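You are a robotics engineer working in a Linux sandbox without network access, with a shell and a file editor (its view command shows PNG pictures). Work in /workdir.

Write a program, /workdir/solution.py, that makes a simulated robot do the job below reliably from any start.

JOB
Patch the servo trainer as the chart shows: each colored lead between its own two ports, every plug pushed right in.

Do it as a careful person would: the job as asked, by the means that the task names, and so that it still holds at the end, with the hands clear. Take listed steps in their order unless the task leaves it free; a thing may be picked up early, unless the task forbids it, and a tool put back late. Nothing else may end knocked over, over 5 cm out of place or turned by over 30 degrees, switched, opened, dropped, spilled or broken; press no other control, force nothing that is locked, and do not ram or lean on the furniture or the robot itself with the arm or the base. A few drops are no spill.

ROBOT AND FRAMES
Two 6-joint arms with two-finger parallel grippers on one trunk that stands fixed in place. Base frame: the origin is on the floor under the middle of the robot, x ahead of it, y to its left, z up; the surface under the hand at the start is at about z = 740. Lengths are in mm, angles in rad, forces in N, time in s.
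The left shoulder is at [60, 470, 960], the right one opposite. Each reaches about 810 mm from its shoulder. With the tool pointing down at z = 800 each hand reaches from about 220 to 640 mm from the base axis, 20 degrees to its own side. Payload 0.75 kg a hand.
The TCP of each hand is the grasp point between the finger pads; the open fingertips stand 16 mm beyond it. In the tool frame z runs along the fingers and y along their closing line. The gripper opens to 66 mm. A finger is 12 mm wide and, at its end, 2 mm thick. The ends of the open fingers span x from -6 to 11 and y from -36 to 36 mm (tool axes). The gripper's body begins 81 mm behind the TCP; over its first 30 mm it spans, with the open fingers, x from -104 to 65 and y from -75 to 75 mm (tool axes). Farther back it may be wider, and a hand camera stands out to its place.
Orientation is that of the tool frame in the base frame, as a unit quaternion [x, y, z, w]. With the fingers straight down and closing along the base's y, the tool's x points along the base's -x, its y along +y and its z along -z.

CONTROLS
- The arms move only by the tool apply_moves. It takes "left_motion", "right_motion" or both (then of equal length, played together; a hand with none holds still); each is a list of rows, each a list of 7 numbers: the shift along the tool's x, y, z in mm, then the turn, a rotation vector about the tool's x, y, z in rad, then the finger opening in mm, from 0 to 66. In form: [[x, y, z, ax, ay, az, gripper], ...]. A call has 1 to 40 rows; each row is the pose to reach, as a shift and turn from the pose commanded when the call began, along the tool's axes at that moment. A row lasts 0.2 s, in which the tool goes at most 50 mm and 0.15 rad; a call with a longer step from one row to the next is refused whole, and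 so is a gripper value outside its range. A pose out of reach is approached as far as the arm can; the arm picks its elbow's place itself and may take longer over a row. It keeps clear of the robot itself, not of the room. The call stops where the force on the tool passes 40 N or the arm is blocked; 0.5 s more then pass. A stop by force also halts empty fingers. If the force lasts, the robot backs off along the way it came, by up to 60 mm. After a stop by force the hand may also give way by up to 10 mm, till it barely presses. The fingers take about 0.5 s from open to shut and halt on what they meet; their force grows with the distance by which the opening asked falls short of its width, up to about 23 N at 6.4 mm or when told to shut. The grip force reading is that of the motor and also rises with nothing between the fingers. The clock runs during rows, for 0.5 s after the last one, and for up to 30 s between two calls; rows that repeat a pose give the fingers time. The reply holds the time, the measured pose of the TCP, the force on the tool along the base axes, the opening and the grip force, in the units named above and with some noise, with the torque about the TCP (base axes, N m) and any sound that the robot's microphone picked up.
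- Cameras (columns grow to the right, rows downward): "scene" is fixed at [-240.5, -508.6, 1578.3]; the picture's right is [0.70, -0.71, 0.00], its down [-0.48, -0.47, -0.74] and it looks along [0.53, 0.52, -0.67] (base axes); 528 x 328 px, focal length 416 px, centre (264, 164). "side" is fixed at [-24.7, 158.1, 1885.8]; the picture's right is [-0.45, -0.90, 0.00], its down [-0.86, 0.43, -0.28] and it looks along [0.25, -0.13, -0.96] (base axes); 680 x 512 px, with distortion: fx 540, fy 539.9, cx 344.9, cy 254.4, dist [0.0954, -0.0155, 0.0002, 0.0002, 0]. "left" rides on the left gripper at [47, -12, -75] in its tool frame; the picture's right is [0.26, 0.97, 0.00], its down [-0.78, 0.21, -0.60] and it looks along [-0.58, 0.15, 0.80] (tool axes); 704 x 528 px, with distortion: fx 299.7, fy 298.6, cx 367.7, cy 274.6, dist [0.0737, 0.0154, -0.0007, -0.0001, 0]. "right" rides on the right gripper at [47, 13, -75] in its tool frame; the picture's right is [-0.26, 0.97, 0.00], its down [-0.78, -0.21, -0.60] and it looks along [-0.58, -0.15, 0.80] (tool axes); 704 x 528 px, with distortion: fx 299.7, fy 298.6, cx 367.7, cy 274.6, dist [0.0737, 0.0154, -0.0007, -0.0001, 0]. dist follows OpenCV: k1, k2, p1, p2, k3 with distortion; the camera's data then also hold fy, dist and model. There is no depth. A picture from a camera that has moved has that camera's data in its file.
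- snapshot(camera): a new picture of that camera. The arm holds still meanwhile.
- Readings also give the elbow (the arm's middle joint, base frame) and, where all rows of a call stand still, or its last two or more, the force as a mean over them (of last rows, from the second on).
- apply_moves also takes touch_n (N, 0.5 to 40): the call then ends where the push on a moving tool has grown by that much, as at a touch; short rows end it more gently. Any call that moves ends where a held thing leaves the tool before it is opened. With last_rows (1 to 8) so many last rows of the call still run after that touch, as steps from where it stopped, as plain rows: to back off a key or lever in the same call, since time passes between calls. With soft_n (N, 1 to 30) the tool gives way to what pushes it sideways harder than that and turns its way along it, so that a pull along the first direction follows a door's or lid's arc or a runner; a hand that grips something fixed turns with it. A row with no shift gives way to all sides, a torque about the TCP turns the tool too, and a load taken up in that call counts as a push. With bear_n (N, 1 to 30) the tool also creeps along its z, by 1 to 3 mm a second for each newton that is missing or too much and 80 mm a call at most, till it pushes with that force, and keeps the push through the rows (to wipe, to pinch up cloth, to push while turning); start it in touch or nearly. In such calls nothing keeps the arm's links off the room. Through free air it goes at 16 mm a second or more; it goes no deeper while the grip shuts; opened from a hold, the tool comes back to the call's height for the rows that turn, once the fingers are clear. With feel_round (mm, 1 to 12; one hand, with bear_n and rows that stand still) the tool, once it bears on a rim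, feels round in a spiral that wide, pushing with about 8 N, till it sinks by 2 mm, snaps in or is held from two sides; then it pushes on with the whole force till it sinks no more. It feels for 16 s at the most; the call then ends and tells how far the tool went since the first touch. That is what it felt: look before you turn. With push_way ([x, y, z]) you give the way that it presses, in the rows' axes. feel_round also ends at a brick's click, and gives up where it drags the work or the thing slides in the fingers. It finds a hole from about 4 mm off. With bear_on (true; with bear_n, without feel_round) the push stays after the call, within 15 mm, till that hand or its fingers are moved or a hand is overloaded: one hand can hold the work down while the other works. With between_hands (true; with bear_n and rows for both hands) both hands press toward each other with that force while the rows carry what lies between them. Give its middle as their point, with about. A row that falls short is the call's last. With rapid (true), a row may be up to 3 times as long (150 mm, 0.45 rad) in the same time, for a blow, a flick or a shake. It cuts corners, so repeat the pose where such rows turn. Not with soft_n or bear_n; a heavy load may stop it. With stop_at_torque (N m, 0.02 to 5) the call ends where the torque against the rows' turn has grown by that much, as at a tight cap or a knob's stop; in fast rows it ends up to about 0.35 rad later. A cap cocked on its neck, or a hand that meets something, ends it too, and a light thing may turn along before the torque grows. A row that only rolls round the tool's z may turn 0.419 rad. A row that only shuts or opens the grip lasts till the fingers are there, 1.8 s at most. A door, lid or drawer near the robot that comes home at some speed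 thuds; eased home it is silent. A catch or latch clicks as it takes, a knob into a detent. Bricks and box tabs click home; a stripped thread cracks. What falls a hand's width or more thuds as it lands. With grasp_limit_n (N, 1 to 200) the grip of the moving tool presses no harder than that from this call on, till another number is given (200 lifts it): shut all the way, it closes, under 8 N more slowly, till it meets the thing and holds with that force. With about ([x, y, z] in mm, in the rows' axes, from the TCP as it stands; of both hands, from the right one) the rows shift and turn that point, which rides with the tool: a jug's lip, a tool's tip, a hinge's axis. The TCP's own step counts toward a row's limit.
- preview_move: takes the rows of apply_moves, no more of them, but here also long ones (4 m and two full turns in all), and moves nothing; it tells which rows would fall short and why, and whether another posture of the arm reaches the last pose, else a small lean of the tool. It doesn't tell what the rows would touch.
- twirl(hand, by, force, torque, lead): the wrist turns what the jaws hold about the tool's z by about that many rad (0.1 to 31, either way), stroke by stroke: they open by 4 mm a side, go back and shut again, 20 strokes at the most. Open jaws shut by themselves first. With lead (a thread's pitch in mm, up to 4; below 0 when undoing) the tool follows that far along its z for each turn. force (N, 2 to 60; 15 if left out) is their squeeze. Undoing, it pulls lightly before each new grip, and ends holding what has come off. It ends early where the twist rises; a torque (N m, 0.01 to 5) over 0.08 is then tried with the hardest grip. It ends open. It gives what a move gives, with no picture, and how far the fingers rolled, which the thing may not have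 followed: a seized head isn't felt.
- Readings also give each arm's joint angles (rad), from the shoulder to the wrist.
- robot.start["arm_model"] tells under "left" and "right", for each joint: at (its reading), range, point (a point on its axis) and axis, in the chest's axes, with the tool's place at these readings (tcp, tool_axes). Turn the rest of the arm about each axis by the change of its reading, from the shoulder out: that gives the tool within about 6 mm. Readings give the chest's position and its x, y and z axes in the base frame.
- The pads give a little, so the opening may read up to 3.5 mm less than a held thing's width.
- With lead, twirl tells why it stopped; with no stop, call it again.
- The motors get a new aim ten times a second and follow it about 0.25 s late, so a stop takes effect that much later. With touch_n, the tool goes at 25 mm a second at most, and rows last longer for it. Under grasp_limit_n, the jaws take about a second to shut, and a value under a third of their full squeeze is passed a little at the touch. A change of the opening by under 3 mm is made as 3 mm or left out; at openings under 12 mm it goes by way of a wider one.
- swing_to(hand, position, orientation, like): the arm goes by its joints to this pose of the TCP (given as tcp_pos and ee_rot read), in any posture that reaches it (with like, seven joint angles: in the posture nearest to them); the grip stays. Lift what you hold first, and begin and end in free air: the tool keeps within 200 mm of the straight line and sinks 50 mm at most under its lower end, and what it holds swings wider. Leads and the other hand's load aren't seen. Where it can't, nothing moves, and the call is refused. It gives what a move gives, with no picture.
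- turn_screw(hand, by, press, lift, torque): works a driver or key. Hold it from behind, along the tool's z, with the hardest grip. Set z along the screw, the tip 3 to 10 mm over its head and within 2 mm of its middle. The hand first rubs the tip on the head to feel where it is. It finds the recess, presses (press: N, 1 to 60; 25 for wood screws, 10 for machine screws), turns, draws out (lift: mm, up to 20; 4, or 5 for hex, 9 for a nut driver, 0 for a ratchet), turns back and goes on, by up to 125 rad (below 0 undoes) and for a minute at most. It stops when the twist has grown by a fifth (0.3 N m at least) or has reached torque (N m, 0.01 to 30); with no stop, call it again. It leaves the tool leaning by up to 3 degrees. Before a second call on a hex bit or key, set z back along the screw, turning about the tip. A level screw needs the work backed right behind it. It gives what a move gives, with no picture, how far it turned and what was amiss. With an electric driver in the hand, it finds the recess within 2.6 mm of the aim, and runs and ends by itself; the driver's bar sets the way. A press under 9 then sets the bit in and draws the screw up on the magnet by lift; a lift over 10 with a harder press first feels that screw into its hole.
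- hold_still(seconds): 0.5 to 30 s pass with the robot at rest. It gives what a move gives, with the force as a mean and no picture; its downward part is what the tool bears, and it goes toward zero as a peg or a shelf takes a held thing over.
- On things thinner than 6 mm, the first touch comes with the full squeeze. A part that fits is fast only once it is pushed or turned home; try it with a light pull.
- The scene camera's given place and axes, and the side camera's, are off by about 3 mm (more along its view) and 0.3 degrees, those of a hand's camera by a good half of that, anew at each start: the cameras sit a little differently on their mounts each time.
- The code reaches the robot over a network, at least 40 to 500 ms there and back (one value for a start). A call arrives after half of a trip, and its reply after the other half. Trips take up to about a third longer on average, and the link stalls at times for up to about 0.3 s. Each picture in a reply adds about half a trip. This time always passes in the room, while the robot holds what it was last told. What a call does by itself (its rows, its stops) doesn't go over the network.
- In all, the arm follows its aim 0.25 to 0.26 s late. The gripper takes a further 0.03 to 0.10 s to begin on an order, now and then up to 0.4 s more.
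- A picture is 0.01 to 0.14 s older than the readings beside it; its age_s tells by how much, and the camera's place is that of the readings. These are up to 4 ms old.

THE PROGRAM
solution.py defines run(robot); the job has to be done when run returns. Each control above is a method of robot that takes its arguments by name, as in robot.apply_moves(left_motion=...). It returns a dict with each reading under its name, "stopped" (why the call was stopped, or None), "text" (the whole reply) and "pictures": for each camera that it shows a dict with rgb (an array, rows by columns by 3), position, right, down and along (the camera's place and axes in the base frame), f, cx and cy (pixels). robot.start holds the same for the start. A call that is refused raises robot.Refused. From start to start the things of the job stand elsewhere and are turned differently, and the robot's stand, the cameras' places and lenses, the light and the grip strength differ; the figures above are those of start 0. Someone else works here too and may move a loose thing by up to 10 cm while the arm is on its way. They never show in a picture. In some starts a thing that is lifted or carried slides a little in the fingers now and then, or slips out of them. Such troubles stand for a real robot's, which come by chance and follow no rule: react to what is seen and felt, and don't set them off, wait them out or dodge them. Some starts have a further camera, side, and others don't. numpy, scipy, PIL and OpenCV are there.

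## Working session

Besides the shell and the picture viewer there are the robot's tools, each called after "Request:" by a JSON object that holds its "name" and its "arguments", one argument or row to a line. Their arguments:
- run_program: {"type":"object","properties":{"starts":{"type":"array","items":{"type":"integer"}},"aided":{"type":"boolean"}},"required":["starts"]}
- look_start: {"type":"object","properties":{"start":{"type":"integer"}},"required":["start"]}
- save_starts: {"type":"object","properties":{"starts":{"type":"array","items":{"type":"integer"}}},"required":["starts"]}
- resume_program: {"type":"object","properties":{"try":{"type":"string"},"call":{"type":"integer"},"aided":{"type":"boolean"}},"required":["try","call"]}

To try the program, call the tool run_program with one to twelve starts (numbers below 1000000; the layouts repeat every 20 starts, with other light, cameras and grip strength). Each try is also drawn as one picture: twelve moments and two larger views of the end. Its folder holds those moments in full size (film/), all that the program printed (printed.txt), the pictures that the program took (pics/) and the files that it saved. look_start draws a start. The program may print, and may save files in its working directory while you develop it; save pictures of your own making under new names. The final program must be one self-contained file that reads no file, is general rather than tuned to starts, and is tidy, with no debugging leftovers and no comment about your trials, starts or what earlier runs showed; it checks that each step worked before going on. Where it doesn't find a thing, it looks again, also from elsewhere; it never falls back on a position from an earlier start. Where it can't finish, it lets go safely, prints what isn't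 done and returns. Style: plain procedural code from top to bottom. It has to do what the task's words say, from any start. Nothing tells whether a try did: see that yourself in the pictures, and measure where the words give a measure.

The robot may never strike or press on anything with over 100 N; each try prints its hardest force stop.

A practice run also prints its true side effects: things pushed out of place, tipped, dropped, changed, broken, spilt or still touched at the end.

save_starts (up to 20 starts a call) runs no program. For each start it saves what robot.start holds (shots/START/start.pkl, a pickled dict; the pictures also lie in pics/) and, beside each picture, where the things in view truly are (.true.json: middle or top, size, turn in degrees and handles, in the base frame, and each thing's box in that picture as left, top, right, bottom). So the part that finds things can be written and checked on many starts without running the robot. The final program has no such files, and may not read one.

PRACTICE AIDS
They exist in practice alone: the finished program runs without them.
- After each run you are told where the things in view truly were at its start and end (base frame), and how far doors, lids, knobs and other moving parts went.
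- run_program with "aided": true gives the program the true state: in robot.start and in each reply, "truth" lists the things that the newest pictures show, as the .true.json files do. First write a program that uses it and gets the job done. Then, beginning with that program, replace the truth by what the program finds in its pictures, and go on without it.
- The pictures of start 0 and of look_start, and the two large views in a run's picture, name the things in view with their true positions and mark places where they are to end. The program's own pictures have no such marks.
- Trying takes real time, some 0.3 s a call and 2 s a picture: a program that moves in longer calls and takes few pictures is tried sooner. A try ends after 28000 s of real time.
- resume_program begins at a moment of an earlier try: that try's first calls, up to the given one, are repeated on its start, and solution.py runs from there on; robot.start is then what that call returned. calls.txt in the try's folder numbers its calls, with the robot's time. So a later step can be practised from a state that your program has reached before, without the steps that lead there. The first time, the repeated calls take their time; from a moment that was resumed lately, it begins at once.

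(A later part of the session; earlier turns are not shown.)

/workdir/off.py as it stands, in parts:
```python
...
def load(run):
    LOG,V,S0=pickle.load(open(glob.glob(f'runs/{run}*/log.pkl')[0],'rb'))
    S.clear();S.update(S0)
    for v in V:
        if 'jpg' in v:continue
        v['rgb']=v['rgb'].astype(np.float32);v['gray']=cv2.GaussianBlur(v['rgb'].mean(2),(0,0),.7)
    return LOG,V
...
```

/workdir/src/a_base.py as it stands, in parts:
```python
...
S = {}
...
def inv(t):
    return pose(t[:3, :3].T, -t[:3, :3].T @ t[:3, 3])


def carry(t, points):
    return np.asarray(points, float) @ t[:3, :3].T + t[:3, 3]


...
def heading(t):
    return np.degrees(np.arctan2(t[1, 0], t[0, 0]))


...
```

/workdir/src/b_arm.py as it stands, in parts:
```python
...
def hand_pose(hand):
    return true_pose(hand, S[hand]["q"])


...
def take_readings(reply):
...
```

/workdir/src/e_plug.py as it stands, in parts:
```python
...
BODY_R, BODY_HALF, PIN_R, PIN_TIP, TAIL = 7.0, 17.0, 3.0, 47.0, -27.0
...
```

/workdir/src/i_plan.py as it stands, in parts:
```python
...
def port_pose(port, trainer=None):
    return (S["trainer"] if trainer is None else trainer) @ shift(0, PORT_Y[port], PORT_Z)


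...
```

Request:
{"name": "run_program", "arguments": {
  "starts": [41,44,46,47]
}}

```text
start 41: the program ran to its end; ended at 1765 s after 1208 calls; force stops 0; side effects: none; picture: runs/017_start41/film.png
truly, at the start (base frame, mm): red lead middle [250.0, 327.0, 743.0]; red plug middle [252.0, 480.0, 747.0], turned 170.0 degrees; red plug middle [247.0, 174.0, 747.0], turned 9.0 degrees; yellow lead middle [336.0, -216.0, 743.0]; yellow plug middle [313.0, -65.0, 747.0], turned 180.0 degrees; yellow plug middle [362.0, -367.0, 747.0], turned 179.0 degrees; blue lead middle [271.0, -220.0, 743.0]; blue plug middle [254.0, -68.0, 747.0], turned 179.0 degrees; blue plug middle [296.0, -371.0, 747.0], turned 16.0 degrees; black lead middle [402.0, 388.0, 743.0]; black plug middle [344.0, 529.0, 747.0], turned 29.0 degrees; black plug middle [453.0, 243.0, 747.0], turned -167.0 degrees; green lead middle [415.0, 0.0, 743.0]; green plug middle [378.0, 260.0, 747.0], turned -180.0 degrees; green plug middle [450.0, -257.0, 747.0], turned 169.0 degrees; orange lead middle [466.0, 74.0, 743.0]
truly, at the end (base frame, mm): red lead middle [424.0, 327.0, 779.0]; red plug middle [513.0, 358.0, 787.0], turned -125.0 degrees; red plug middle [513.0, 287.0, 787.0], turned 87.0 degrees; yellow lead middle [457.0, 192.0, 782.0]; yellow plug middle [513.0, 197.0, 787.0], turned 90.0 degrees; yellow plug middle [512.0, 127.0, 787.0], turned 90.0 degrees; blue lead middle [423.0, -1.0, 775.0]; blue plug middle [512.0, -33.0, 787.0], turned -90.0 degrees; blue plug middle [513.0, 38.0, 787.0], turned -91.0 degrees; black lead middle [416.0, -105.0, 777.0]; black plug middle [513.0, -78.0, 787.0], turned 85.0 degrees; black plug middle [497.0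, -148.0, 786.0], turned -156.0 degrees; green lead middle [390.0, -41.0, 760.0]; green plug middle [512.0, 83.0, 787.0], turned 103.0 degrees; green plug middle [512.0, -192.0, 787.0], turned -95.0 degrees; orange lead middle [376.0, 29.0, 756.0]
Not done: black in port 10.

start 44: the program ran to its end; ended at 1461 s after 1031 calls; force stops 0; side effects: none; picture: runs/017_start44/film.png
truly, at the start (base frame, mm): red lead middle [263.0, 266.0, 743.0]; red plug middle [253.0, 419.0, 747.0], turned 175.0 degrees; red plug middle [271.0, 113.0, 747.0], turned 13.0 degrees; yellow lead middle [355.0, -158.0, 743.0]; yellow plug middle [389.0, -9.0, 747.0], turned 158.0 degrees; yellow plug middle [323.0, -307.0, 747.0], turned 157.0 degrees; blue lead middle [292.0, -105.0, 743.0]; blue plug middle [315.0, 47.0, 747.0], turned 164.0 degrees; blue plug middle [277.0, -257.0, 747.0], turned 1.0 degrees; black lead middle [379.0, 296.0, 743.0]; black plug middle [369.0, 448.0, 747.0], turned 10.0 degrees; black plug middle [380.0, 143.0, 747.0], turned 174.0 degrees; green lead middle [459.0, -82.0, 743.0]; green plug middle [473.0, 180.0, 747.0], turned 167.0 degrees; green plug middle [446.0, -345.0, 747.0], turned 168.0 degrees; orange lead middle [490.0, 68.0, 743.0]
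truly, at the end (base frame, mm): red lead middle [424.0, 322.0, 779.0]; red plug middle [513.0, 358.0, 787.0], turned 90.0 degrees; red plug middle [513.0, 287.0, 787.0], turned 81.0 degrees; yellow lead middle [423.0, 165.0, 778.0]; yellow plug middle [513.0, 198.0, 787.0], turned -91.0 degrees; yellow plug middle [513.0, 127.0, 787.0], turned -49.0 degrees; blue lead middle [424.0, -1.0, 777.0]; blue plug middle [513.0, 38.0, 787.0], turned -90.0 degrees; blue plug middle [513.0, -32.0, 787.0], turned -92.0 degrees; black lead middle [435.0, -121.0, 767.0]; black plug middle [512.0, -77.0, 787.0], turned -57.0 degrees; black plug middle [513.0, -147.0, 787.0], turned -89.0 degrees; green lead middle [390.0, -60.0, 760.0]; green plug middle [513.0, 82.0, 787.0], turned -95.0 degrees; green plug middle [513.0, -193.0, 787.0], turned -95.0 degrees; orange lead middle [384.0, 4.0, 754.0]
All twelve plugs are right in.

start 46: the program ran to its end; ended at 1580 s after 1136 calls; force stops 0; side effects: none; picture: runs/017_start46/film.png
truly, at the start (base frame, mm): red lead middle [272.0, 197.0, 743.0]; red plug middle [268.0, 350.0, 747.0], turned 173.0 degrees; red plug middle [275.0, 44.0, 747.0], turned 11.0 degrees; yellow lead middle [356.0, -301.0, 743.0]; yellow plug middle [331.0, -150.0, 747.0], turned -180.0 degrees; yellow plug middle [383.0, -451.0, 747.0], turned 180.0 degrees; blue lead middle [288.0, -203.0, 743.0]; blue plug middle [289.0, -49.0, 747.0], turned 173.0 degrees; blue plug middle [295.0, -355.0, 747.0], turned 10.0 degrees; black lead middle [356.0, 302.0, 743.0]; black plug middle [371.0, 454.0, 747.0], turned 1.0 degrees; black plug middle [332.0, 151.0, 747.0], turned 164.0 degrees; green lead middle [418.0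, -113.0, 743.0]; green plug middle [385.0, 148.0, 747.0], turned 178.0 degrees; green plug middle [453.0, -373.0, 747.0], turned 178.0 degrees; orange lead middle [479.0, 89.0, 743.0]
truly, at the end (base frame, mm): red lead middle [416.0, 270.0, 778.0]; red plug middle [496.0, 308.0, 786.0], turned 56.0 degrees; red plug middle [513.0, 238.0, 787.0], turned -74.0 degrees; yellow lead middle [415.0, 111.0, 778.0]; yellow plug middle [497.0, 148.0, 786.0], turned -54.0 degrees; yellow plug middle [513.0, 78.0, 787.0], turned 74.0 degrees; blue lead middle [424.0, -48.0, 778.0]; blue plug middle [513.0, -13.0, 787.0], turned 89.0 degrees; blue plug middle [513.0, -83.0, 787.0], turned -100.0 degrees; black lead middle [435.0, -171.0, 767.0]; black plug middle [512.0, -128.0, 787.0], turned -96.0 degrees; black plug middle [513.0, -198.0, 787.0], turned -85.0 degrees; green lead middle [387.0, -98.0, 761.0]; green plug middle [513.0, 33.0, 787.0], turned -89.0 degrees; green plug middle [512.0, -243.0, 787.0], turned -70.0 degrees; orange lead middle [447.0, 37.0, 751.0]
Not done: red in port 1, orange in port 12, yellow in port 4.

start 47: the program ran to its end; ended at 1604 s after 1081 calls; force stops 3, the hardest at 40 N; side effects: none; picture: runs/017_start47/film.png
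truly, at the start (base frame, mm): red lead middle [217.0, 277.0, 743.0]; red plug middle [198.0, 429.0, 747.0], turned 178.0 degrees; red plug middle [234.0, 125.0, 747.0], turned 16.0 degrees; yellow lead middle [358.0, -229.0, 743.0]; yellow plug middle [400.0, -82.0, 747.0], turned 156.0 degrees; yellow plug middle [314.0, -376.0, 747.0], turned 17.0 degrees; blue lead middle [209.0, -134.0, 743.0]; blue plug middle [201.0, 19.0, 747.0], turned 176.0 degrees; blue plug middle [225.0, -286.0, 747.0], turned 13.0 degrees; black lead middle [283.0, 361.0, 743.0]; black plug middle [282.0, 514.0, 747.0], turned 7.0 degrees; black plug middle [275.0, 208.0, 747.0], turned 170.0 degrees; green lead middle [314.0, 66.0, 743.0]; green plug middle [315.0, 330.0, 747.0], turned 170.0 degrees; green plug middle [314.0, -196.0, 747.0], turned 171.0 degrees; orange lead middle [409.0, 158.0, 743.0]
truly, at the end (base frame, mm): red lead middle [311.0, 341.0, 766.0]; red plug middle [160.0, 345.0, 746.0], turned 5.0 degrees; red plug middle [462.0, 337.0, 787.0], turned -90.0 degrees; yellow lead middle [373.0, 211.0, 777.0]; yellow plug middle [462.0, 248.0, 787.0], turned -88.0 degrees; yellow plug middle [463.0, 178.0, 787.0], turned 85.0 degrees; blue lead middle [374.0, 50.0, 779.0]; blue plug middle [462.0, 87.0, 787.0], turned 111.0 degrees; blue plug middle [463.0, 18.0, 787.0], turned -76.0 degrees; black lead middle [374.0, -65.0, 775.0]; black plug middle [463.0, -98.0, 787.0], turned -90.0 degrees; black plug middle [463.0, -28.0, 787.0], turned 91.0 degrees; green lead middle [338.0, 3.0, 761.0]; green plug middle [463.0, 132.0, 787.0], turned -88.0 degrees; green plug middle [463.0, -142.0, 787.0], turned -87.0 degrees; orange lead middle [321.0, 57.0, 756.0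]
Not done: red in port 1.
```

```bash
cd /workdir; for s in 41 46; do echo == $s; grep -E "JOB|creep|seated|THUD|STOP|lay down|failed|END|not seen" runs/017_start$s/log.txt | cut -c1-330; done | head -150
```

```text
== 41
[2 v-1] travel failed -4.2151984853339854
[4 v-1] travel failed -4.295538818043838
[22 v7] travel failed -4.504607588521935
[24 v7] travel failed -4.667010245295501
[65 v25] JOB green (-70,-308,7.0,-91) -> 10 right (-3, 25, 10, 0) 1.5 True False -107.0
[91 v28] creep  0:-2.8,-0.4,0.8/9 0:-0.7,1.2,1.4/8 0:1.6,0.9,1.1/7 0:2.5,-0.1,1.2/10 0:3.2,0.0,0.7/8 0:4.3,0.3,1.0/8 0:5.4,0.4,0.9/8 0:6.0,0.2,0.8/8 3:8.9,-0.2,1.9/9
[108 v28] creep  0:9.3,0.4,1.8/11 3:10.7,0.6,1.2/8 3:10.9,0.6,1.2/11 6:11.6,0.6,1.4/16 9:13.2,0.7,1.3/16 9:14.9,0.4,1.3/16 9:17.5,0.5,1.2/18 9:18.3,1.1,0.5/22 9:18.8,0.7,-0.1/21 12:19.5,0.9,0.2/19 15:20.2,1.1,0.4/19 15:21.9,1.0,0.5/20 15:21.8,0.9,0.2/13 18:22.1,0.9,0.4/25 18:22.4,0.9,0.4/27 18:22.2,1.0,0.2/15 18:22.2,1.0,0.3/11
[110 v29] seated green 22.5 h25 s1.00 e18 r8 p0 t0
[116 v30] seated green 22.1 h47 s0.96 e25 r10 p1 t0
[132 v30] creep snap 0:-45.3,0.7,0.2/9 0:-44.9,0.7,0.3/9 3:-43.1,0.3,0.7/11 3:-43.0,0.2,-0.5/13 6:-43.0,0.3,-0.6/16 9:-42.2,0.7,0.2/18 9:-40.9,1.3,0.3/18 9:-39.9,0.6,0.7/19 9:-38.5,0.8,-0.1/19 9:-37.2,0.9,0.0/19 9:-35.9,1.0,0.3/19
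[140 v31] JOB green (-139,188,7.0,101) -> 5 left (-3, 25, 0, 0) 0.3 True False -107.0
[142 v32] not seen from hover
[144 v33] JOB green (-139,188,7.0,100) -> 5 left (4, 25, 0, 0) 1.2 True False -107.0
[167 v36] creep  0:-3.2,2.1,-0.9/-9 3:-0.4,2.2,1.3/9 3:1.2,0.2,0.8/10 3:3.6,-0.2,0.7/10 3:5.3,-0.2,0.2/10 3:7.2,-0.1,0.3/10
[182 v36] creep snap 0:8.4,-0.3,0.1/7 0:8.8,-0.3,0.2/10 3:10.5,-0.2,0.3/12 3:10.8,-0.3,0.2/14 6:14.9,0.0,0.4/6 2:15.5,-0.1,0.1/12 5:16.6,0.1,0.2/10 5:17.2,-0.2,0.3/10 8:17.4,-0.0,0.2/17 11:18.7,0.2,0.4/22 11:19.3,-0.3,-0.1/24 14:23.2,0.1,0.4/18 10:26.5,0.0,0.3/19 6:27.0,0.1,0.3/18 9:28.2,0.1,0.2/19
[184 v37] seated green 28.5 h19 s0.68 e16 r6 p2 t2
[190 v38] JOB orange (-116,-324,6.9,-88) -> 11 right (-3, 25, 0, 0) 0.2 True False -107.0
[219 v41] creep  0:-2.8,-0.1,1.4/8 0:-1.8,0.4,1.0/7 0:-0.8,0.8,0.6/8 0:0.6,0.2,1.3/8 0:1.7,-1.0,1.2/8 0:2.5,-0.4,1.1/8 0:4.6,0.3,1.3/10 0:5.9,-0.2,1.4/9 0:6.8,-0.1,1.6/8 0:7.9,0.4,1.3/9
[236 v41] creep snap 0:8.8,0.2,1.2/10 0:9.3,0.2,1.2/12 3:11.2,0.3,1.2/11 3:12.0,0.3,1.0/14 3:13.3,0.5,1.1/12 3:14.8,0.3,1.0/12 3:16.4,0.5,1.1/12 3:17.2,0.2,0.9/16 3:17.6,0.4,0.6/15 6:18.5,0.4,0.4/15 6:19.0,0.5,0.0/18 9:19.3,0.6,0.1/23 12:19.6,0.5,0.1/24 15:23.7,0.5,0.9/17 11:24.1,0.4,0.6/21 14:27.1,0.4,0.9/19 10:29.7,0.4,0.7/19
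[238 v42] seated orange 30.0 h21 s0.84 e16 r6 p1 t0
[246 v43] JOB blue (-225,-422,7.0,-82) -> 6 right (-3, 25, 0, 0) 6.6 True False -107.0
[272 v46] creep  0:-5.5,-0.8,-2.6/-9 3:-0.9,-3.5,1.8/1 0:-0.0,1.4,0.9/10 0:0.2,2.0,1.3/-2 3:2.2,-0.3,0.9/-12 3:5.2,-0.4,2.1/11 3:8.0,-0.6,2.0/13
[290 v46] creep  0:8.8,-0.6,1.9/14 0:8.9,-0.2,1.4/15 3:10.2,0.1,1.5/4 3:10.4,0.1,1.4/13 6:11.2,0.0,1.5/19 6:13.0,0.2,1.4/18 6:13.7,0.1,1.6/19 6:14.1,0.0,1.4/19 9:16.0,0.3,1.3/13 9:16.9,0.5,0.9/23 9:17.2,0.7,0.3/26 12:17.2,0.5,0.2/22 15:19.0,0.7,0.8/7 15:19.2,0.5,1.1/11 18:19.3,0.3,1.5/19 18:19.5,0.4,1.4/32 18:19.4,0.5,1.4/19 18:
[292 v47] seated blue 19.9 h14 s0.54 e14 r6 p2 t0
[300 v48] seated blue 20.1 h33 s0.73 e20 r5 p8 t3
[318 v48] creep snap 0:-48.2,-0.6,1.2/9 0:-47.4,-0.4,0.5/8 0:-47.0,-0.3,0.3/4 3:-45.8,-0.1,0.4/9 3:-45.6,-0.4,0.0/13 6:-45.5,-0.4,-0.1/11 9:-45.7,-1.1,-0.1/18 12:-44.8,-0.1,0.1/17 12:-43.7,-0.1,0.7/20 12:-43.5,-0.1,0.7/20 15:-40.8,-0.2,0.9/18 15:-38.2,-0.2,0.5/22 15:-35.1,-0.2,0.9/24
[326 v49] JOB blue (-301,-38,7.0,-173) -> 7 left (-9, 25, 0, 0) 6.5 True False -107.0
[354 v52] creep  0:-2.8,0.6,-0.1/8 0:-1.2,0.8,0.8/7 0:-0.1,-0.1,0.5/7 0:1.5,-0.5,1.0/5 0:3.0,-0.3,0.7/8 0:3.5,0.0,0.7/7 3:4.9,0.2,0.8/8 3:6.4,0.2,1.1/9 3:7.7,-0.0,0.9/10
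[370 v52] creep snap 0:8.6,-0.2,0.8/6 0:8.6,-0.2,0.7/6 3:10.1,-0.1,0.7/10 3:10.4,-0.1,0.6/14 6:13.8,0.3,1.0/7 2:15.1,0.1,1.0/11 2:15.5,0.1,1.0/11 5:16.4,-0.2,0.8/13 5:16.9,-0.3,0.8/12 8:17.3,-0.1,0.7/13 11:18.1,-0.0,0.5/22 11:18.3,-0.1,0.3/24 14:22.9,0.2,0.4/19 10:26.0,0.2,0.2/17 6:26.8,-0.2,0.3/19 6:27.7,-0.3,0.4/18
[372 v53] seated blue 29.1 h16 s0.62 e12 r1 p0 t0
[378 v54] JOB black (-70,194,6.9,-69) -> 9 left (-3, 15, 0, 0) 10.5 False False -157.0
[387 v55] lay down at (-190,-80,8.0,-60)
[398 v56] JOB orange (-3,353,7.0,84) -> 2 left (-3, 25, 0, 180) 10.2 False False -107.0
[409 v57] lay down at (-135,240,8.0,90)
[418 v58] JOB orange (-142,257,6.9,123) -> 2 left (-3, 15, 0, 0) 0.9 True False -107.0
[440 v61] creep  0:-1.5,0.4,0.2/8 0:1.3,0.2,1.1/9 0:2.7,-0.6,1.0/9 0:5.0,-0.3,1.1/9 0:7.9,-0.2,1.2/8
[454 v61] creep snap 0:9.0,-0.3,0.8/10 0:9.3,-0.3,0.7/11 3:10.5,-0.3,0.9/11 3:10.9,-0.4,0.8/14 6:15.1,-0.1,1.2/8 2:16.6,-0.3,0.6/13 2:17.0,-0.4,0.1/15 5:17.1,-0.2,0.5/15 8:17.6,0.0,0.4/13 11:18.7,-0.1,0.3/23 11:19.2,-0.3,0.4/25 14:22.8,0.0,1.1/21 10:26.8,0.1,1.4/19 6:28.1,-0.2,1.0/18
[456 v62] seated orange 28.4 h21 s0.78 e16 r6 p2 t1
[462 v63] JOB red (-273,120,6.9,-89) -> 1 left (-3, 15, -10, 0) 2.1 True False -107.0
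[484 v66] creep  0:-1.3,0.4,0.8/8 0:1.4,0.2,0.8/8 0:3.6,-0.3,0.8/9 0:5.5,-0.2,0.8/9 0:7.9,-0.2,0.8/9
[498 v66] creep snap 0:9.5,-0.6,0.4/10 0:9.9,-0.8,-0.1/12 3:10.7,-0.8,-0.1/13 3:11.0,-1.0,-0.1/11 6:11.3,-0.7,-0.1/13 9:14.2,-0.4,1.3/17 9:15.3,-0.2,1.4/16 9:16.6,-0.2,1.3/20 9:16.8,-0.3,1.2/23 12:17.4,-0.2,1.1/26 15:19.6,0.3,1.1/26 15:23.6,-0.2,1.2/23 11:27.4,-0.4,1.1/21 7:29.7,-0.4,1.0/19
[500 v67] seated red 29.9 h11 s0.42 e8 r3 p0 t0
[506 v68] JOB red (-240,380,6.9,129) -> 0 left (-3, 15, 0, 0) 1.4 True False -107.0
[527 v71] creep  0:0.3,0.7,1.1/8 0:2.5,-0.5,0.2/9 0:5.2,-0.4,0.5/9 0:8.6,-0.2,0.7/9
[542 v71] creep snap 0:10.0,-0.4,0.5/13 0:10.4,-0.5,0.2/13 3:12.3,-0.6,0.0/12 3:14.2,-0.1,-0.1/10 3:16.2,-0.3,0.0/13 3:17.1,-0.3,-0.1/15 3:17.4,-0.5,-0.3/18 6:17.5,-0.4,-0.3/17 9:18.3,-0.0,0.1/17 9:18.5,0.0,0.1/19 12:18.6,0.2,0.2/24 15:19.0,-0.1,0.3/26 18:23.6,-0.4,0.7/23 14:26.9,-0.0,1.1/25 10:29.9,-0.3,1.1/22
[544 v72] seated red 29.8 h16 s0.59 e11 r5 p1 t1
[550 v73] JOB black (-189,-84,6.9,-63) -> 9 right (-3, 15, 10, 0) 3.0 True False -107.0
[576 v76] creep  0:-2.0,-0.4,0.7/9 0:-0.8,0.1,0.6/9 0:-0.1,0.5,0.1/10 0:0.5,0.5,0.6/1 3:1.2,0.3,1.6/7 6:5.8,-0.3,3.2/10 2:8.9,-0.1,2.9/11
[590 v76] creep  0:9.0,0.5,1.1/11 3:9.7,0.6,1.2/12 3:10.5,0.4,1.1/15 3:10.6,0.5,1.1/14 6:10.6,0.6,1.0/16 9:11.8,0.8,1.1/12 9:12.1,0.7,1.1/19 12:12.5,0.5,1.3/18 15:13.3,0.6,1.3/20 15:13.9,0.6,1.5/11 18:14.1,0.6,1.8/21 18:14.2,0.4,1.5/27 18:14.1,0.8,1.3/19 18:14.4,0.8,1.6/10
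[592 v77] seated black 14.7 h20 s0.74 e16 r5 p3 t0
[594 v77] STOP stopped in row 4 (right hand): the held thing left the tool; the commanded pose is now the measured one []
[595 v78] lay down at (-135,-240,8.0,-60)
[595 v78] lay down at (-189,-84,6.5,-63)
[643 v98] travel failed -17.570319967193882
[653 v102] JOB black (-221,-28,7.0,109) -> 8 right (-3, 25, 0, 0) 0.2 True False -107.0
[678 v105] creep  0:-1.7,0.4,1.2/8 0:-1.5,0.6,0.5/9 3:1.3,0.3,0.7/3 3:1.9,0.2,1.0/12 6:3.2,0.3,0.5/11 6:3.5,0.3,0.6/12 6:6.8,-0.2,1.7/13 2:8.9,-0.0,1.5/11
[695 v105] creep  0:9.3,0.6,1.3/10 3:10.6,0.9,1.4/17 3:10.8,0.9,1.4/10 6:11.7,0.8,1.2/12 6:11.8,0.8,1.2/14 9:14.9,0.8,1.1/17 5:15.9,0.5,1.1/15 5:17.2,0.7,0.8/17 5:17.3,0.8,0.6/20 8:17.4,1.0,-0.0/19 11:18.5,1.1,0.3/15 11:19.2,1.0,0.2/13 11:19.4,1.2,-0.1/1 14:19.6,1.0,0.3/22 17:19.8,1.2,0.2/22 18:19.7,1.2,-0.0/11 18:19.7,1.1,0.0/1
[697 v106] seated black 20.2 h14 s0.56 e13 r6 p1 t0
[703 v107] seated black 19.6 h35 s0.71 e13 r10 p6 t2
[720 v107] creep snap 0:-49.3,-0.4,-1.1/9 3:-47.1,0.2,0.1/4 3:-46.0,-0.2,0.5/13 3:-45.9,-0.1,0.0/13 6:-45.5,-0.1,-0.0/18 9:-45.3,0.3,-0.3/19 12:-44.9,0.6,-0.4/23 15:-40.5,0.0,0.3/16 11:-40.1,0.0,0.3/20 14:-39.4,0.2,0.4/20 14:-36.9,-0.0,0.6/22 14:-35.0,0.2,0.3/23
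[725 v108] JOB yellow (-160,-418,7.0,-82) -> 3 right (-3, 25, 0, 0) 10.0 False False -107.0
[734 v109] lay down at (-160,40,8.1,60)
[795 v133] JOB yellow (-176,36,7.0,28) -> 4 left (-3, 15, 0, 0) 0.8 True False -107.0
[822 v136] creep  0:-2.7,0.2,-0.0/7 0:-1.1,0.7,1.1/9 0:-0.5,0.1,0.7/8 3:1.5,0.3,2.0/10 3:2.6,-0.4,0.8/11 3:3.1,-0.7,0.6/11 6:4.2,-0.5,1.2/13 6:5.7,-0.2,0.5/16 6:6.1,-0.3,0.4/13 6:9.3,0.9,2.6/-8
[834 v136] creep  0:9.4,0.3,2.2/13 3:9.5,-0.1,1.8/12 6:10.3,0.1,1.4/18 6:10.6,0.0,1.4/17 9:11.9,-0.2,0.9/10 9:12.6,-0.1,0.9/12 12:12.6,0.4,1.2/12 15:12.8,0.5,1.4/26 18:12.9,0.4,1.2/31 18:13.0,0.5,1.2/15 18:13.1,0.5,1.4/9 18:13.1,0.8,1.1/26
[836 v137] seated yellow 13.5 h11 s0.39 e10 r0 p3 t0
[852 v139] creep  0:-1.2,-0.0,0.2/10 0:0.1,0.0,0.2/9 0:1.2,0.2,1.8/3 0:2.3,-0.3,0.8/8 0:2.5,-0.6,0.5/10 3:3.0,-0.5,0.9/7 6:7.8,0.1,4.4/3
[866 v139] creep  0:8.8,-0.9,3.3/12 0:9.6,-0.9,1.8/13 0:9.7,-1.0,1.7/6 3:10.6,-0.9,1.8/11 3:10.7,-0.9,1.8/12 6:10.9,-0.9,1.6/16 9:11.8,-0.5,1.8/0 9:12.0,-0.3,1.9/2 12:12.1,0.1,2.6/14 15:12.3,0.5,2.3/28 18:12.5,0.1,2.2/27 18:13.0,-0.1,2.5/12 18:13.0,-0.1,2.7/19 18:13.1,-0.1,2.6/31
[868 v140] seated yellow 14.2 h14 s0.54 e13 r4 p0 t0
[883 v142] creep  0:-1.8,-0.0,-0.1/7 0:0.5,-0.1,-0.0/8 0:1.5,-0.3,-0.0/9 0:2.0,-0.9,-0.0/10 3:3.1,-0.6,1.8/5 3:7.0,-1.0,2.1/9
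[899 v142] creep snap 0:8.8,-1.3,1.9/10 0:10.0,-1.8,1.1/5 0:10.3,-1.7,1.0/7 3:10.7,-1.6,1.0/13 6:11.0,-1.2,1.0/9 9:11.8,-0.9,1.0/16 9:12.0,-0.8,1.0/14 12:13.4,-0.4,1.7/21 12:13.8,-0.6,1.5/19 15:16.2,-0.3,1.4/15 15:17.1,-0.7,0.9/27 15:17.7,-0.7,0.8/27 18:21.8,-0.5,0.8/19 14:24.5,-0.6,1.0/24 14:26.4,-0.6,0.8/23 14:29.3,-0.6,0.9/21
[901 v143] seated yellow 29.4 h20 s0.74 e13 r5 p3 t2
[909 v145] seated red 30.1 h43 s0.90 e24 r9 p2 t1
[909 v145] seated red 30.2 h25 s0.76 e15 r0 p5 t1
[909 v145] seated orange 29.4 h21 s0.91 e15 r0 p6 t4
[909 v145] seated yellow 30.0 h0 s0.00 e0 r0 p0 t0
[911 v146] seated yellow 29.8 h40 s0.85 e22 r7 p4 t1
[911 v146] seated green 29.5 h32 s0.84 e14 r0 p2 t1
[911 v146] seated blue 30.1 h27 s1.00 e15 r0 p3 t0
[911 v146] seated blue 30.0 h0 s0.00 e0 r0 p2 t2
[915 v147] seated blue 29.0 h34 s0.71 e22 r8 p8 t3
[915 v147] seated black 29.8 h38 s0.79 e24 r9 p5 t3
[915 v147] seated green 29.1 h31 s0.97 e14 r0 p6 t5
[915 v147] seated orange 30.0 h0 s0.00 e0 r0 p9 t4
[917 v148] seated orange 29.9 h43 s0.90 e24 r9 p4 t0
[959 v167] travel failed -17.275109340179938
[969 v171] JOB yellow (-298,61,7.0,-171) -> 3 left (-9, 25, 0, 0) 1.6 True False -107.0
[996 v174] creep  0:-2.3,0.7,0.7/6 0:-1.3,-0.5,0.7/6 0:0.4,0.1,1.0/7 0:1.7,-0.6,0.9/7 0:2.1,-0.3,0.6/6 3:3.2,0.1,0.1/7 3:5.6,-0.1,1.3/-0 3:7.6,-0.2,1.7/7
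[1014 v174] creep snap 0:8.4,-0.2,1.5/6 0:9.1,-0.4,1.3/7 3:10.7,-0.1,1.7/9 3:11.5,-0.2,1.4/13 3:13.9,-0.4,1.2/9 3:15.1,-0.6,1.1/10 3:15.4,-0.6,1.0/10 6:16.6,-0.3,1.0/12 6:17.2,-0.3,1.0/18 9:17.4,-0.3,0.7/18 12:17.8,-0.2,0.6/17 15:18.6,-0.2,0.9/23 15:19.3,-0.1,0.8/26 15:20.5,-0.5,0.6/26 15:23.5,-0.4,0.4/20 15:26.5,-0.3,0.4/21 11:
[1016 v175] seated yellow 28.2 h16 s0.84 e10 r3 p0 t0
[1022 v176] JOB black (-315,12,7.0,40) -> 9 left (-3, 25, -10, 180) 14.7 False False -107.0
[1022 v176] travel failed -9.550573149915294
[1026 v177] not seen from hover
[1026 v177] travel failed -8.745475125881455
[1083 v202] seated red 30.1 h46 s0.96 e24 r9 p3 t0
[1083 v202] seated red 30.3 h27 s0.87 e15 r0 p4 t1
[1083 v202] seated orange 29.3 h18 s0.86 e14 r0 p7 t4
[1083 v202] seated yellow 30.0 h0 s0.00 e0 r0 p0 t0
[1085 v203] seated yellow 29.9 h40 s0.83 e24 r9 p3 t1
[1085 v203] seated yellow 30.1 h30 s0.94 e14 r0 p3 t1
[1085 v203] seated green 29.2 h18 s0.95 e15 r0 p6 t3
[1085 v203] seated blue 30.0 h0 s0.00 e0 r0 p3 t2
[1087 v204] seated blue 30.2 h35 s0.74 e21 r6 p3 t0
[1087 v204] seated blue 29.4 h28 s0.85 e15 r0 p2 t2
[1087 v204] seated black 29.9 h16 s0.80 e15 r0 p5 t2
[1087 v204] seated green 30.0 h0 s0.00 e0 r0 p0 t0
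[1091 v205] seated green 29.1 h44 s0.94 e23 r8 p6 t3
[1091 v205] seated orange 29.9 h42 s0.89 e23 r8 p9 t4
[1133 v224] travel failed -17.477324996655852
[1147 v229] seated red 29.8 h44 s0.92 e24 r9 p6 t4
[1147 v229] seated red 30.1 h26 s0.84 e15 r0 p3 t1
[1147 v229] seated orange 29.4 h20 s0.95 e15 r0 p5 t3
[1147 v229] seated yellow 30.0 h0 s0.00 e0 r0 p0 t0
[1149 v230] seated yellow 29.9 h40 s0.85 e23 r8 p6 t3
[1149 v230] seated yellow 30.1 h30 s0.91 e14 r0 p5 t2
[1149 v230] seated green 29.2 h19 s0.95 e15 r0 p5 t4
[1149 v230] seated blue 30.0 h0 s0.00 e0 r0 p5 t3
[1151 v231] seated blue 30.0 h38 s0.79 e23 r8 p3 t1
[1151 v231] seated blue 29.2 h28 s0.82 e15 r0 p5 t5
[1151 v231] seated black 30.0 h17 s0.77 e15 r0 p5 t2
[1151 v231] seated green 30.0 h0 s0.00 e0 r0 p0 t0
[1155 v232] seated green 28.9 h46 s0.98 e23 r8 p7 t4
[1155 v232] seated orange 29.9 h41 s0.87 e23 r8 p9 t4
[1197 v251] travel failed -17.334723070608334
[1208 v255] END 1765.1 [0, 1, 2, 3, 4, 5, 6, 7, 8, 10, 11]
== 46
[2 v-1] travel failed -2.892093613020961
[4 v-1] travel failed -2.957790612204917
[22 v7] travel failed -5.265045295327809
[24 v7] travel failed -5.559647139658523
[65 v25] JOB orange (-73,430,7.0,95) -> 2 left (-3, 25, 0, 0) 0.0 True False -107.0
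[89 v28] creep  0:-1.2,0.4,1.8/7 0:-0.9,0.6,0.7/7 3:1.8,0.7,1.6/9 3:5.3,-0.2,1.2/8 0:7.7,-0.5,0.9/9
[105 v28] creep  0:9.0,-0.4,0.4/10 0:9.3,-0.5,0.5/12 3:11.2,-0.5,0.5/11 3:14.1,-0.4,0.5/10 3:16.9,-0.3,0.6/10 3:18.0,-0.3,-0.1/17 3:18.4,-0.4,-0.8/15 6:18.6,-0.6,-0.9/18 9:19.8,-0.5,-0.9/15 9:20.1,-0.7,-0.9/17 12:20.0,-0.8,-0.3/18 15:20.1,-0.7,-0.2/21 18:20.2,-0.8,-0.2/21 18:20.3,-0.8,-0.1/24 18:20.4,-0.8,0.0/20 18:20.5,-0.8,0.1
[107 v29] seated orange 20.3 h19 s0.79 e14 r7 p0 t0
[113 v30] seated orange 20.7 h46 s0.96 e22 r7 p8 t3
[131 v30] creep snap 0:-47.5,-1.3,-0.5/9 0:-47.0,-1.1,-0.3/6 3:-45.5,-0.1,-0.5/11 3:-45.4,0.5,-0.7/14 6:-45.3,0.1,-0.7/17 9:-45.1,-0.2,-0.7/17 12:-45.1,0.0,-0.4/14 15:-44.9,-0.1,0.1/25 18:-43.0,-0.4,0.1/20 18:-42.3,-0.3,0.2/26 18:-40.5,-0.3,0.1/25 18:-38.6,-0.2,-0.0/26 18:-34.9,-0.1,0.3/27
[139 v31] JOB red (-250,329,7.0,92) -> 0 left (-3, 15, 0, 0) 0.5 True False -107.0
[167 v34] creep  0:-2.3,0.2,0.5/9 0:-1.0,-0.2,0.6/8 0:-0.1,-0.5,1.0/8 0:0.9,-1.1,0.6/9 0:1.9,-0.3,0.6/10 0:2.0,-0.3,0.5/9 3:3.3,0.1,0.6/11 3:5.7,0.1,1.9/10 3:8.7,0.4,2.0/9
[181 v34] creep  0:9.3,0.4,1.2/11 3:9.6,0.2,1.0/10 6:11.0,0.2,0.5/17 6:11.8,0.2,0.5/18 6:12.0,0.3,0.4/19 9:14.0,0.3,0.5/12 9:14.3,0.3,0.5/15 12:14.4,0.2,0.7/15 15:14.7,0.3,0.5/28 18:16.6,-0.0,0.8/25 18:16.9,0.1,0.7/30 18:16.8,0.1,0.7/29 18:16.9,-0.1,0.6/28 18:17.0,0.4,0.6/29
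[183 v35] seated red 15.9 h24 s0.86 e18 r8 p4 t0
[185 v35] STOP stopped in row 4 (left hand): the held thing left the tool; the commanded pose is now the measured one []
[186 v36] lay down at (-190,360,8.1,60)
[186 v36] lay down at (-254,328,7.5,92)
[240 v59] travel failed -3.161442533829245
[250 v63] JOB red (-229,127,7.0,-117) -> 1 left (-3, 25, 0, 0) 0.3 True False -107.0
[275 v66] creep  0:-1.0,-0.5,1.8/7 0:0.2,-0.6,0.9/7 0:1.7,0.2,1.0/7 0:2.7,-0.3,0.8/6 0:3.1,-0.3,0.8/7 3:3.7,-0.4,0.8/8 6:6.2,-0.4,2.0/9 6:8.3,-0.8,2.6/12
[291 v66] creep  0:9.1,-0.8,2.5/11 0:9.7,-1.1,1.5/11 3:11.3,-1.4,1.2/14 3:13.9,-1.3,1.3/6 3:16.1,-0.9,1.2/12 3:16.6,-1.0,1.0/16 6:17.0,-1.3,0.9/17 9:18.0,-1.2,0.8/18 9:18.4,-1.2,0.8/15 12:18.7,-1.2,0.8/19 15:18.7,-0.8,0.7/24 18:19.7,-1.4,0.7/24 18:20.0,-1.3,0.7/27 18:20.1,-1.4,0.7/14 18:20.1,-1.5,0.7/18 18:20.1,-1.2,1.0/18
[293 v67] seated red 21.2 h24 s1.00 e18 r8 p1 t0
[299 v68] seated red 21.3 h43 s0.88 e19 r4 p3 t1
```

```bash
cd /workdir; cat > t43.py <<'EOF'
exec(open('off.py').read())
LOG,V=load(sys.argv[1]);base=S['calls']-len(LOG)
for spec in sys.argv[2:]:
    a,b,port=map(int,spec.split(','))
    vs=[v for v in V if v['call']<=a];held=[v for v in V if v['call']>=b][0]['held'];hand=vs[-1]['hand'];print(spec,hand)
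    for i in range(a,b+1):
        n,k,r=LOG[i-1-base]
        if n=='snapshot':continue
        take_readings(r);P=inv(port_pose(port))@hand_pose(hand)@held
        f=lambda x,w=5,d=1:' '.join(f'{v:{w}.{d}f}' for v in x)
        print(i,'tip',f(carry(P,[PIN_TIP,0,0])),'| pitch yaw',f([np.degrees(np.arcsin(P[2,0])),heading(P)]),'|F',f(S[hand]['force'],4,0),'|M',f(r[hand+'_moment'],5,2))
EOF
python3 t43.py 017_start41 574,590,9 820,834,4 884,899,4 438,454,2; grep -E "grip check|ring|other" runs/017_start41/log.txt | grep -E "v(75|76|13[5-9]|14[0-3])\]"
```

```text
574,590,9 right
574 tip   0.9   0.2   1.8 | pitch yaw  -0.2  -0.4 |F   -7   -2   -7 |M  0.22  0.12 -0.01
575 tip   5.5  -0.4   3.4 | pitch yaw   0.3   0.1 |F  -10   -5    2 |M -0.16  0.29 -0.02
576 tip   8.7  -0.2   3.0 | pitch yaw   0.1   0.1 |F  -11   -8    3 |M  0.17 -0.27  0.08
577 tip   8.7   0.5   1.2 | pitch yaw  -0.2  -0.1 |F  -11  -10    3 |M  0.09 -0.27  0.00
578 tip   9.4   0.5   1.3 | pitch yaw  -0.3   0.2 |F  -12   -8    2 |M  0.10 -0.17  0.07
579 tip  10.2   0.3   1.3 | pitch yaw  -0.1   0.2 |F  -15   -7    2 |M  0.23 -0.07  0.08
580 tip  10.3   0.4   1.2 | pitch yaw  -0.1   0.2 |F  -14   -7    2 |M  0.19 -0.05  0.07
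581 tip  10.3   0.5   1.1 | pitch yaw  -0.5   0.4 |F  -16   -8    1 |M  0.12 -0.12  0.11
582 tip  11.5   0.7   1.3 | pitch yaw  -0.4   0.3 |F  -12   -2    1 |M -0.28  0.33  0.01
583 tip  11.8   0.6   1.2 | pitch yaw  -0.4   0.3 |F  -19   -7   -0 |M  0.26  0.07  0.04
584 tip  12.3   0.4   1.4 | pitch yaw  -0.3   0.4 |F  -18   -4   -1 |M -0.04  0.26  0.06
585 tip  13.1   0.6   1.4 | pitch yaw  -0.5   0.7 |F  -20   -2   -2 |M -0.23  0.27  0.13
586 tip  13.6   0.6   1.6 | pitch yaw  -0.2   0.7 |F  -12    5  -12 |M  0.14  0.06  0.18
587 tip  13.8   0.5   1.9 | pitch yaw  -0.2   0.5 |F  -21    0   -1 |M -0.12  0.50  0.03
588 tip  13.9   0.3   1.6 | pitch yaw  -0.5   0.3 |F  -27   -4   -1 |M -0.04  0.26  0.13
589 tip  13.8   0.7   1.4 | pitch yaw  -0.6   0.5 |F  -20    0  -12 |M  0.09  0.00  0.19
590 tip  14.2   0.8   1.7 | pitch yaw  -0.5   0.5 |F  -10   11   -9 |M -0.36  0.48  0.02
820,834,4 left
820 tip   5.6  -0.8  -0.0 | pitch yaw  -0.1  -0.0 |F  -16    8    0 |M -0.16 -0.22 -0.03
821 tip   6.0  -0.8  -0.1 | pitch yaw  -0.2  -0.1 |F  -13    5    1 |M -0.09 -0.15 -0.03
822 tip   9.1   0.4   2.1 | pitch yaw   0.5  -0.8 |F    9  -13   -6 |M  0.15  0.16 -0.12
823 tip   9.3  -0.3   1.7 | pitch yaw  -0.2  -0.2 |F  -13    8    4 |M -0.15 -0.32 -0.09
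824 tip   9.3  -0.6   1.2 | pitch yaw  -0.3  -0.0 |F  -12    7    4 |M  0.06 -0.05  0.02
825 tip  10.1  -0.5   0.8 | pitch yaw  -0.4   0.0 |F  -18    8    2 |M -0.11  0.08  0.10
826 tip  10.4  -0.5   0.8 | pitch yaw  -0.3  -0.0 |F  -17    7    2 |M -0.14  0.00  0.08
827 tip  11.7  -0.7   0.3 | pitch yaw  -0.1  -0.5 |F  -10   -3    2 |M  0.25  0.27  0.01
828 tip  12.4  -0.6   0.3 | pitch yaw  -0.0  -0.8 |F  -12   -2    1 |M -0.05 -0.09 -0.06
829 tip  12.4  -0.1   0.6 | pitch yaw  -0.1  -0.7 |F  -12   -4  -12 |M -0.27 -0.02 -0.21
830 tip  12.6  -0.0   0.8 | pitch yaw  -0.1  -0.4 |F  -26    6   -0 |M -0.27 -0.08 -0.16
831 tip  12.7  -0.1   0.6 | pitch yaw  -0.3  -0.7 |F  -31    8   -1 |M -0.22 -0.19 -0.15
832 tip  12.8  -0.0   0.6 | pitch yaw  -0.3  -0.7 |F  -15   -6   -8 |M -0.01  0.31 -0.06
833 tip  12.9  -0.0   0.8 | pitch yaw  -0.3  -0.7 |F   -8  -12  -11 |M  0.12  0.51 -0.03
834 tip  12.9   0.3   0.6 | pitch yaw  -0.4  -0.2 |F  -26    5   -2 |M -0.40 -0.01 -0.10
884,899,4 left
884 tip   8.6  -1.5   1.3 | pitch yaw  -0.2  -0.0 |F  -10    7    4 |M -0.14 -0.29 -0.08
885 tip   9.8  -2.0   0.5 | pitch yaw  -0.1  -0.2 |F   -5    2    5 |M  0.29  0.16  0.13
886 tip  10.1  -1.9   0.4 | pitch yaw  -0.1  -0.2 |F   -7    2    4 |M  0.01  0.05  0.08
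887 tip  10.5  -1.8   0.4 | pitch yaw  -0.0  -0.9 |F  -14    6    3 |M -0.18 -0.28 -0.08
888 tip  10.8  -1.4   0.4 | pitch yaw  -0.0  -0.5 |F   -9   -0    2 |M  0.12  0.33 -0.11
889 tip  11.5  -1.1   0.4 | pitch yaw  -0.1  -0.8 |F  -16    3   -2 |M -0.21 -0.08 -0.25
890 tip  11.7  -1.0   0.4 | pitch yaw  -0.1  -0.8 |F  -14    0   -0 |M -0.03  0.27 -0.09
891 tip  13.2  -0.6   1.1 | pitch yaw   0.1  -0.6 |F  -21    4   -2 |M -0.34  0.02 -0.20
892 tip  13.6  -0.7   0.9 | pitch yaw  -0.1  -0.8 |F  -19    2   -0 |M -0.08 -0.05 -0.18
893 tip  16.0  -0.4   0.8 | pitch yaw  -0.0  -0.2 |F  -15   -2   -1 |M  0.07  0.52 -0.02
894 tip  16.9  -0.9   0.3 | pitch yaw  -0.2  -0.5 |F  -27    9    0 |M -0.22 -0.25 -0.15
895 tip  17.5  -0.8   0.2 | pitch yaw  -0.3  -0.2 |F  -27    8    1 |M -0.30 -0.07 -0.05
896 tip  21.6  -0.6   0.2 | pitch yaw   0.2  -0.4 |F  -19   -0   -2 |M  0.15  0.61 -0.09
897 tip  24.3  -0.7   0.4 | pitch yaw   0.2  -0.4 |F  -24    7   -0 |M -0.21 -0.20 -0.24
898 tip  26.2  -0.7   0.1 | pitch yaw   0.1  -0.3 |F  -23    7    0 |M -0.18 -0.12 -0.10
899 tip  29.1  -0.6   0.3 | pitch yaw   0.1  -0.3 |F  -21    5   -1 |M -0.09  0.10 -0.14
438,454,2 left
438 tip   2.5  -0.9  -0.2 | pitch yaw  -0.2  -0.2 |F   -9    3    3 |M  0.04 -0.05 -0.02
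439 tip   4.7  -0.6  -0.1 | pitch yaw  -0.1  -0.3 |F   -9    3    2 |M -0.08 -0.18 -0.01
440 tip   7.7  -0.5   0.0 | pitch yaw  -0.1   0.0 |F   -8    4    2 |M -0.17 -0.19 -0.07
441 tip   8.7  -0.6  -0.4 | pitch yaw  -0.3  -0.0 |F  -10    4    2 |M -0.10 -0.25  0.00
442 tip   9.0  -0.6  -0.5 | pitch yaw  -0.3  -0.0 |F  -11    4    3 |M -0.09 -0.31  0.00
443 tip  10.2  -0.6  -0.3 | pitch yaw  -0.2  -0.0 |F  -11    3    3 |M  0.06  0.33 -0.03
444 tip  10.6  -0.7  -0.4 | pitch yaw  -0.2   0.1 |F  -14    4    4 |M -0.02  0.09  0.05
445 tip  14.8  -0.4  -0.1 | pitch yaw  -0.1  -0.1 |F   -8    1    2 |M  0.14  0.29 -0.07
446 tip  16.3  -0.5  -0.7 | pitch yaw  -0.1   0.0 |F  -13    5    3 |M -0.19 -0.23  0.04
447 tip  16.7  -0.7  -1.2 | pitch yaw  -0.2  -0.0 |F  -15    5    4 |M -0.12 -0.26 -0.02
448 tip  16.9  -0.4  -0.8 | pitch yaw  -0.4  -0.1 |F  -15    3    2 |M -0.03 -0.09 -0.04
449 tip  17.4  -0.2  -0.9 | pitch yaw  -0.3  -0.4 |F  -14    1    2 |M  0.06  0.48 -0.04
450 tip  18.5  -0.3  -1.0 | pitch yaw  -0.5  -0.3 |F  -23    6    1 |M -0.13 -0.12 -0.04
451 tip  19.0  -0.5  -0.9 | pitch yaw  -0.5  -0.2 |F  -25    6    2 |M -0.13 -0.14 -0.02
452 tip  22.5  -0.2  -0.1 | pitch yaw  -0.1   0.0 |F  -21    3   -1 |M  0.16  0.47 -0.02
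453 tip  26.5  -0.0   0.1 | pitch yaw   0.3  -0.1 |F  -19    5    1 |M -0.16 -0.13 -0.05
454 tip  27.8  -0.4  -0.2 | pitch yaw   0.2   0.0 |F  -18    5    5 |M  0.00 -0.11 -0.01
[563 v75] grip check h24 s0.89 e17 r7 p12 t5 58 [-0.5 -0.  -0.5] [-1.4  0.2 -0. ] tip [-0.5 -0.  -0.6]
[566 v76]    other h17 s0.68 e12 r8 p7 t1 37 37
[566 v76] grip check h17 s0.65 e12 r8 p7 t1 37 [ 0.1  0.  -0.1] [-1.5 -0.1  0.1] tip [ 0.1  0.1 -0.1]
[566 v76] ring 26 [0.  0.2 0.4] -0.0
[806 v135] grip check h24 s0.89 e17 r9 p10 t5 56 [1.1 0.  0.1] [ 2.7  0.9 -0.4] tip [ 1.1 -0.3 -0.6]
[809 v136] grip check h21 s0.78 e17 r7 p8 t2 48 [ 0.2 -0.   0.6] [ 2.1 -1.5 -0.1] tip [ 0.2 -0.2  1.9]
[809 v136] ring 24 [ 0.  -0.6 -0.9] -0.1
[839 v138] grip check h22 s0.88 e15 r8 p15 t5 57 [-0.9 -0.   0.1] [-0.2  0.3 -0.1] tip [-0.9 -0.1 -0.1]
[842 v139] grip check h23 s0.88 e16 r7 p11 t5 55 [ 0.1 -0.   0.3] [-0.4  0.5 -0.2] tip [ 0.1 -0.2 -0.1]
[842 v139] ring 26 [ 0.  -0.5 -1.3] -0.2
[871 v141] grip check h26 s1.00 e18 r8 p15 t5 64 [-1.3 -0.  -0.5] [-0.5  1.2 -0.2] tip [-1.3 -0.2 -1.5]
[874 v142] grip check h22 s0.85 e18 r8 p6 t0 46 [ 0.1 -0.   0.5] [ 0.2 -0.4 -0.3] tip [ 0.1 -0.3  0.8]
[874 v142] ring 25 [ 0.  -0.2 -1. ] -0.1
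```

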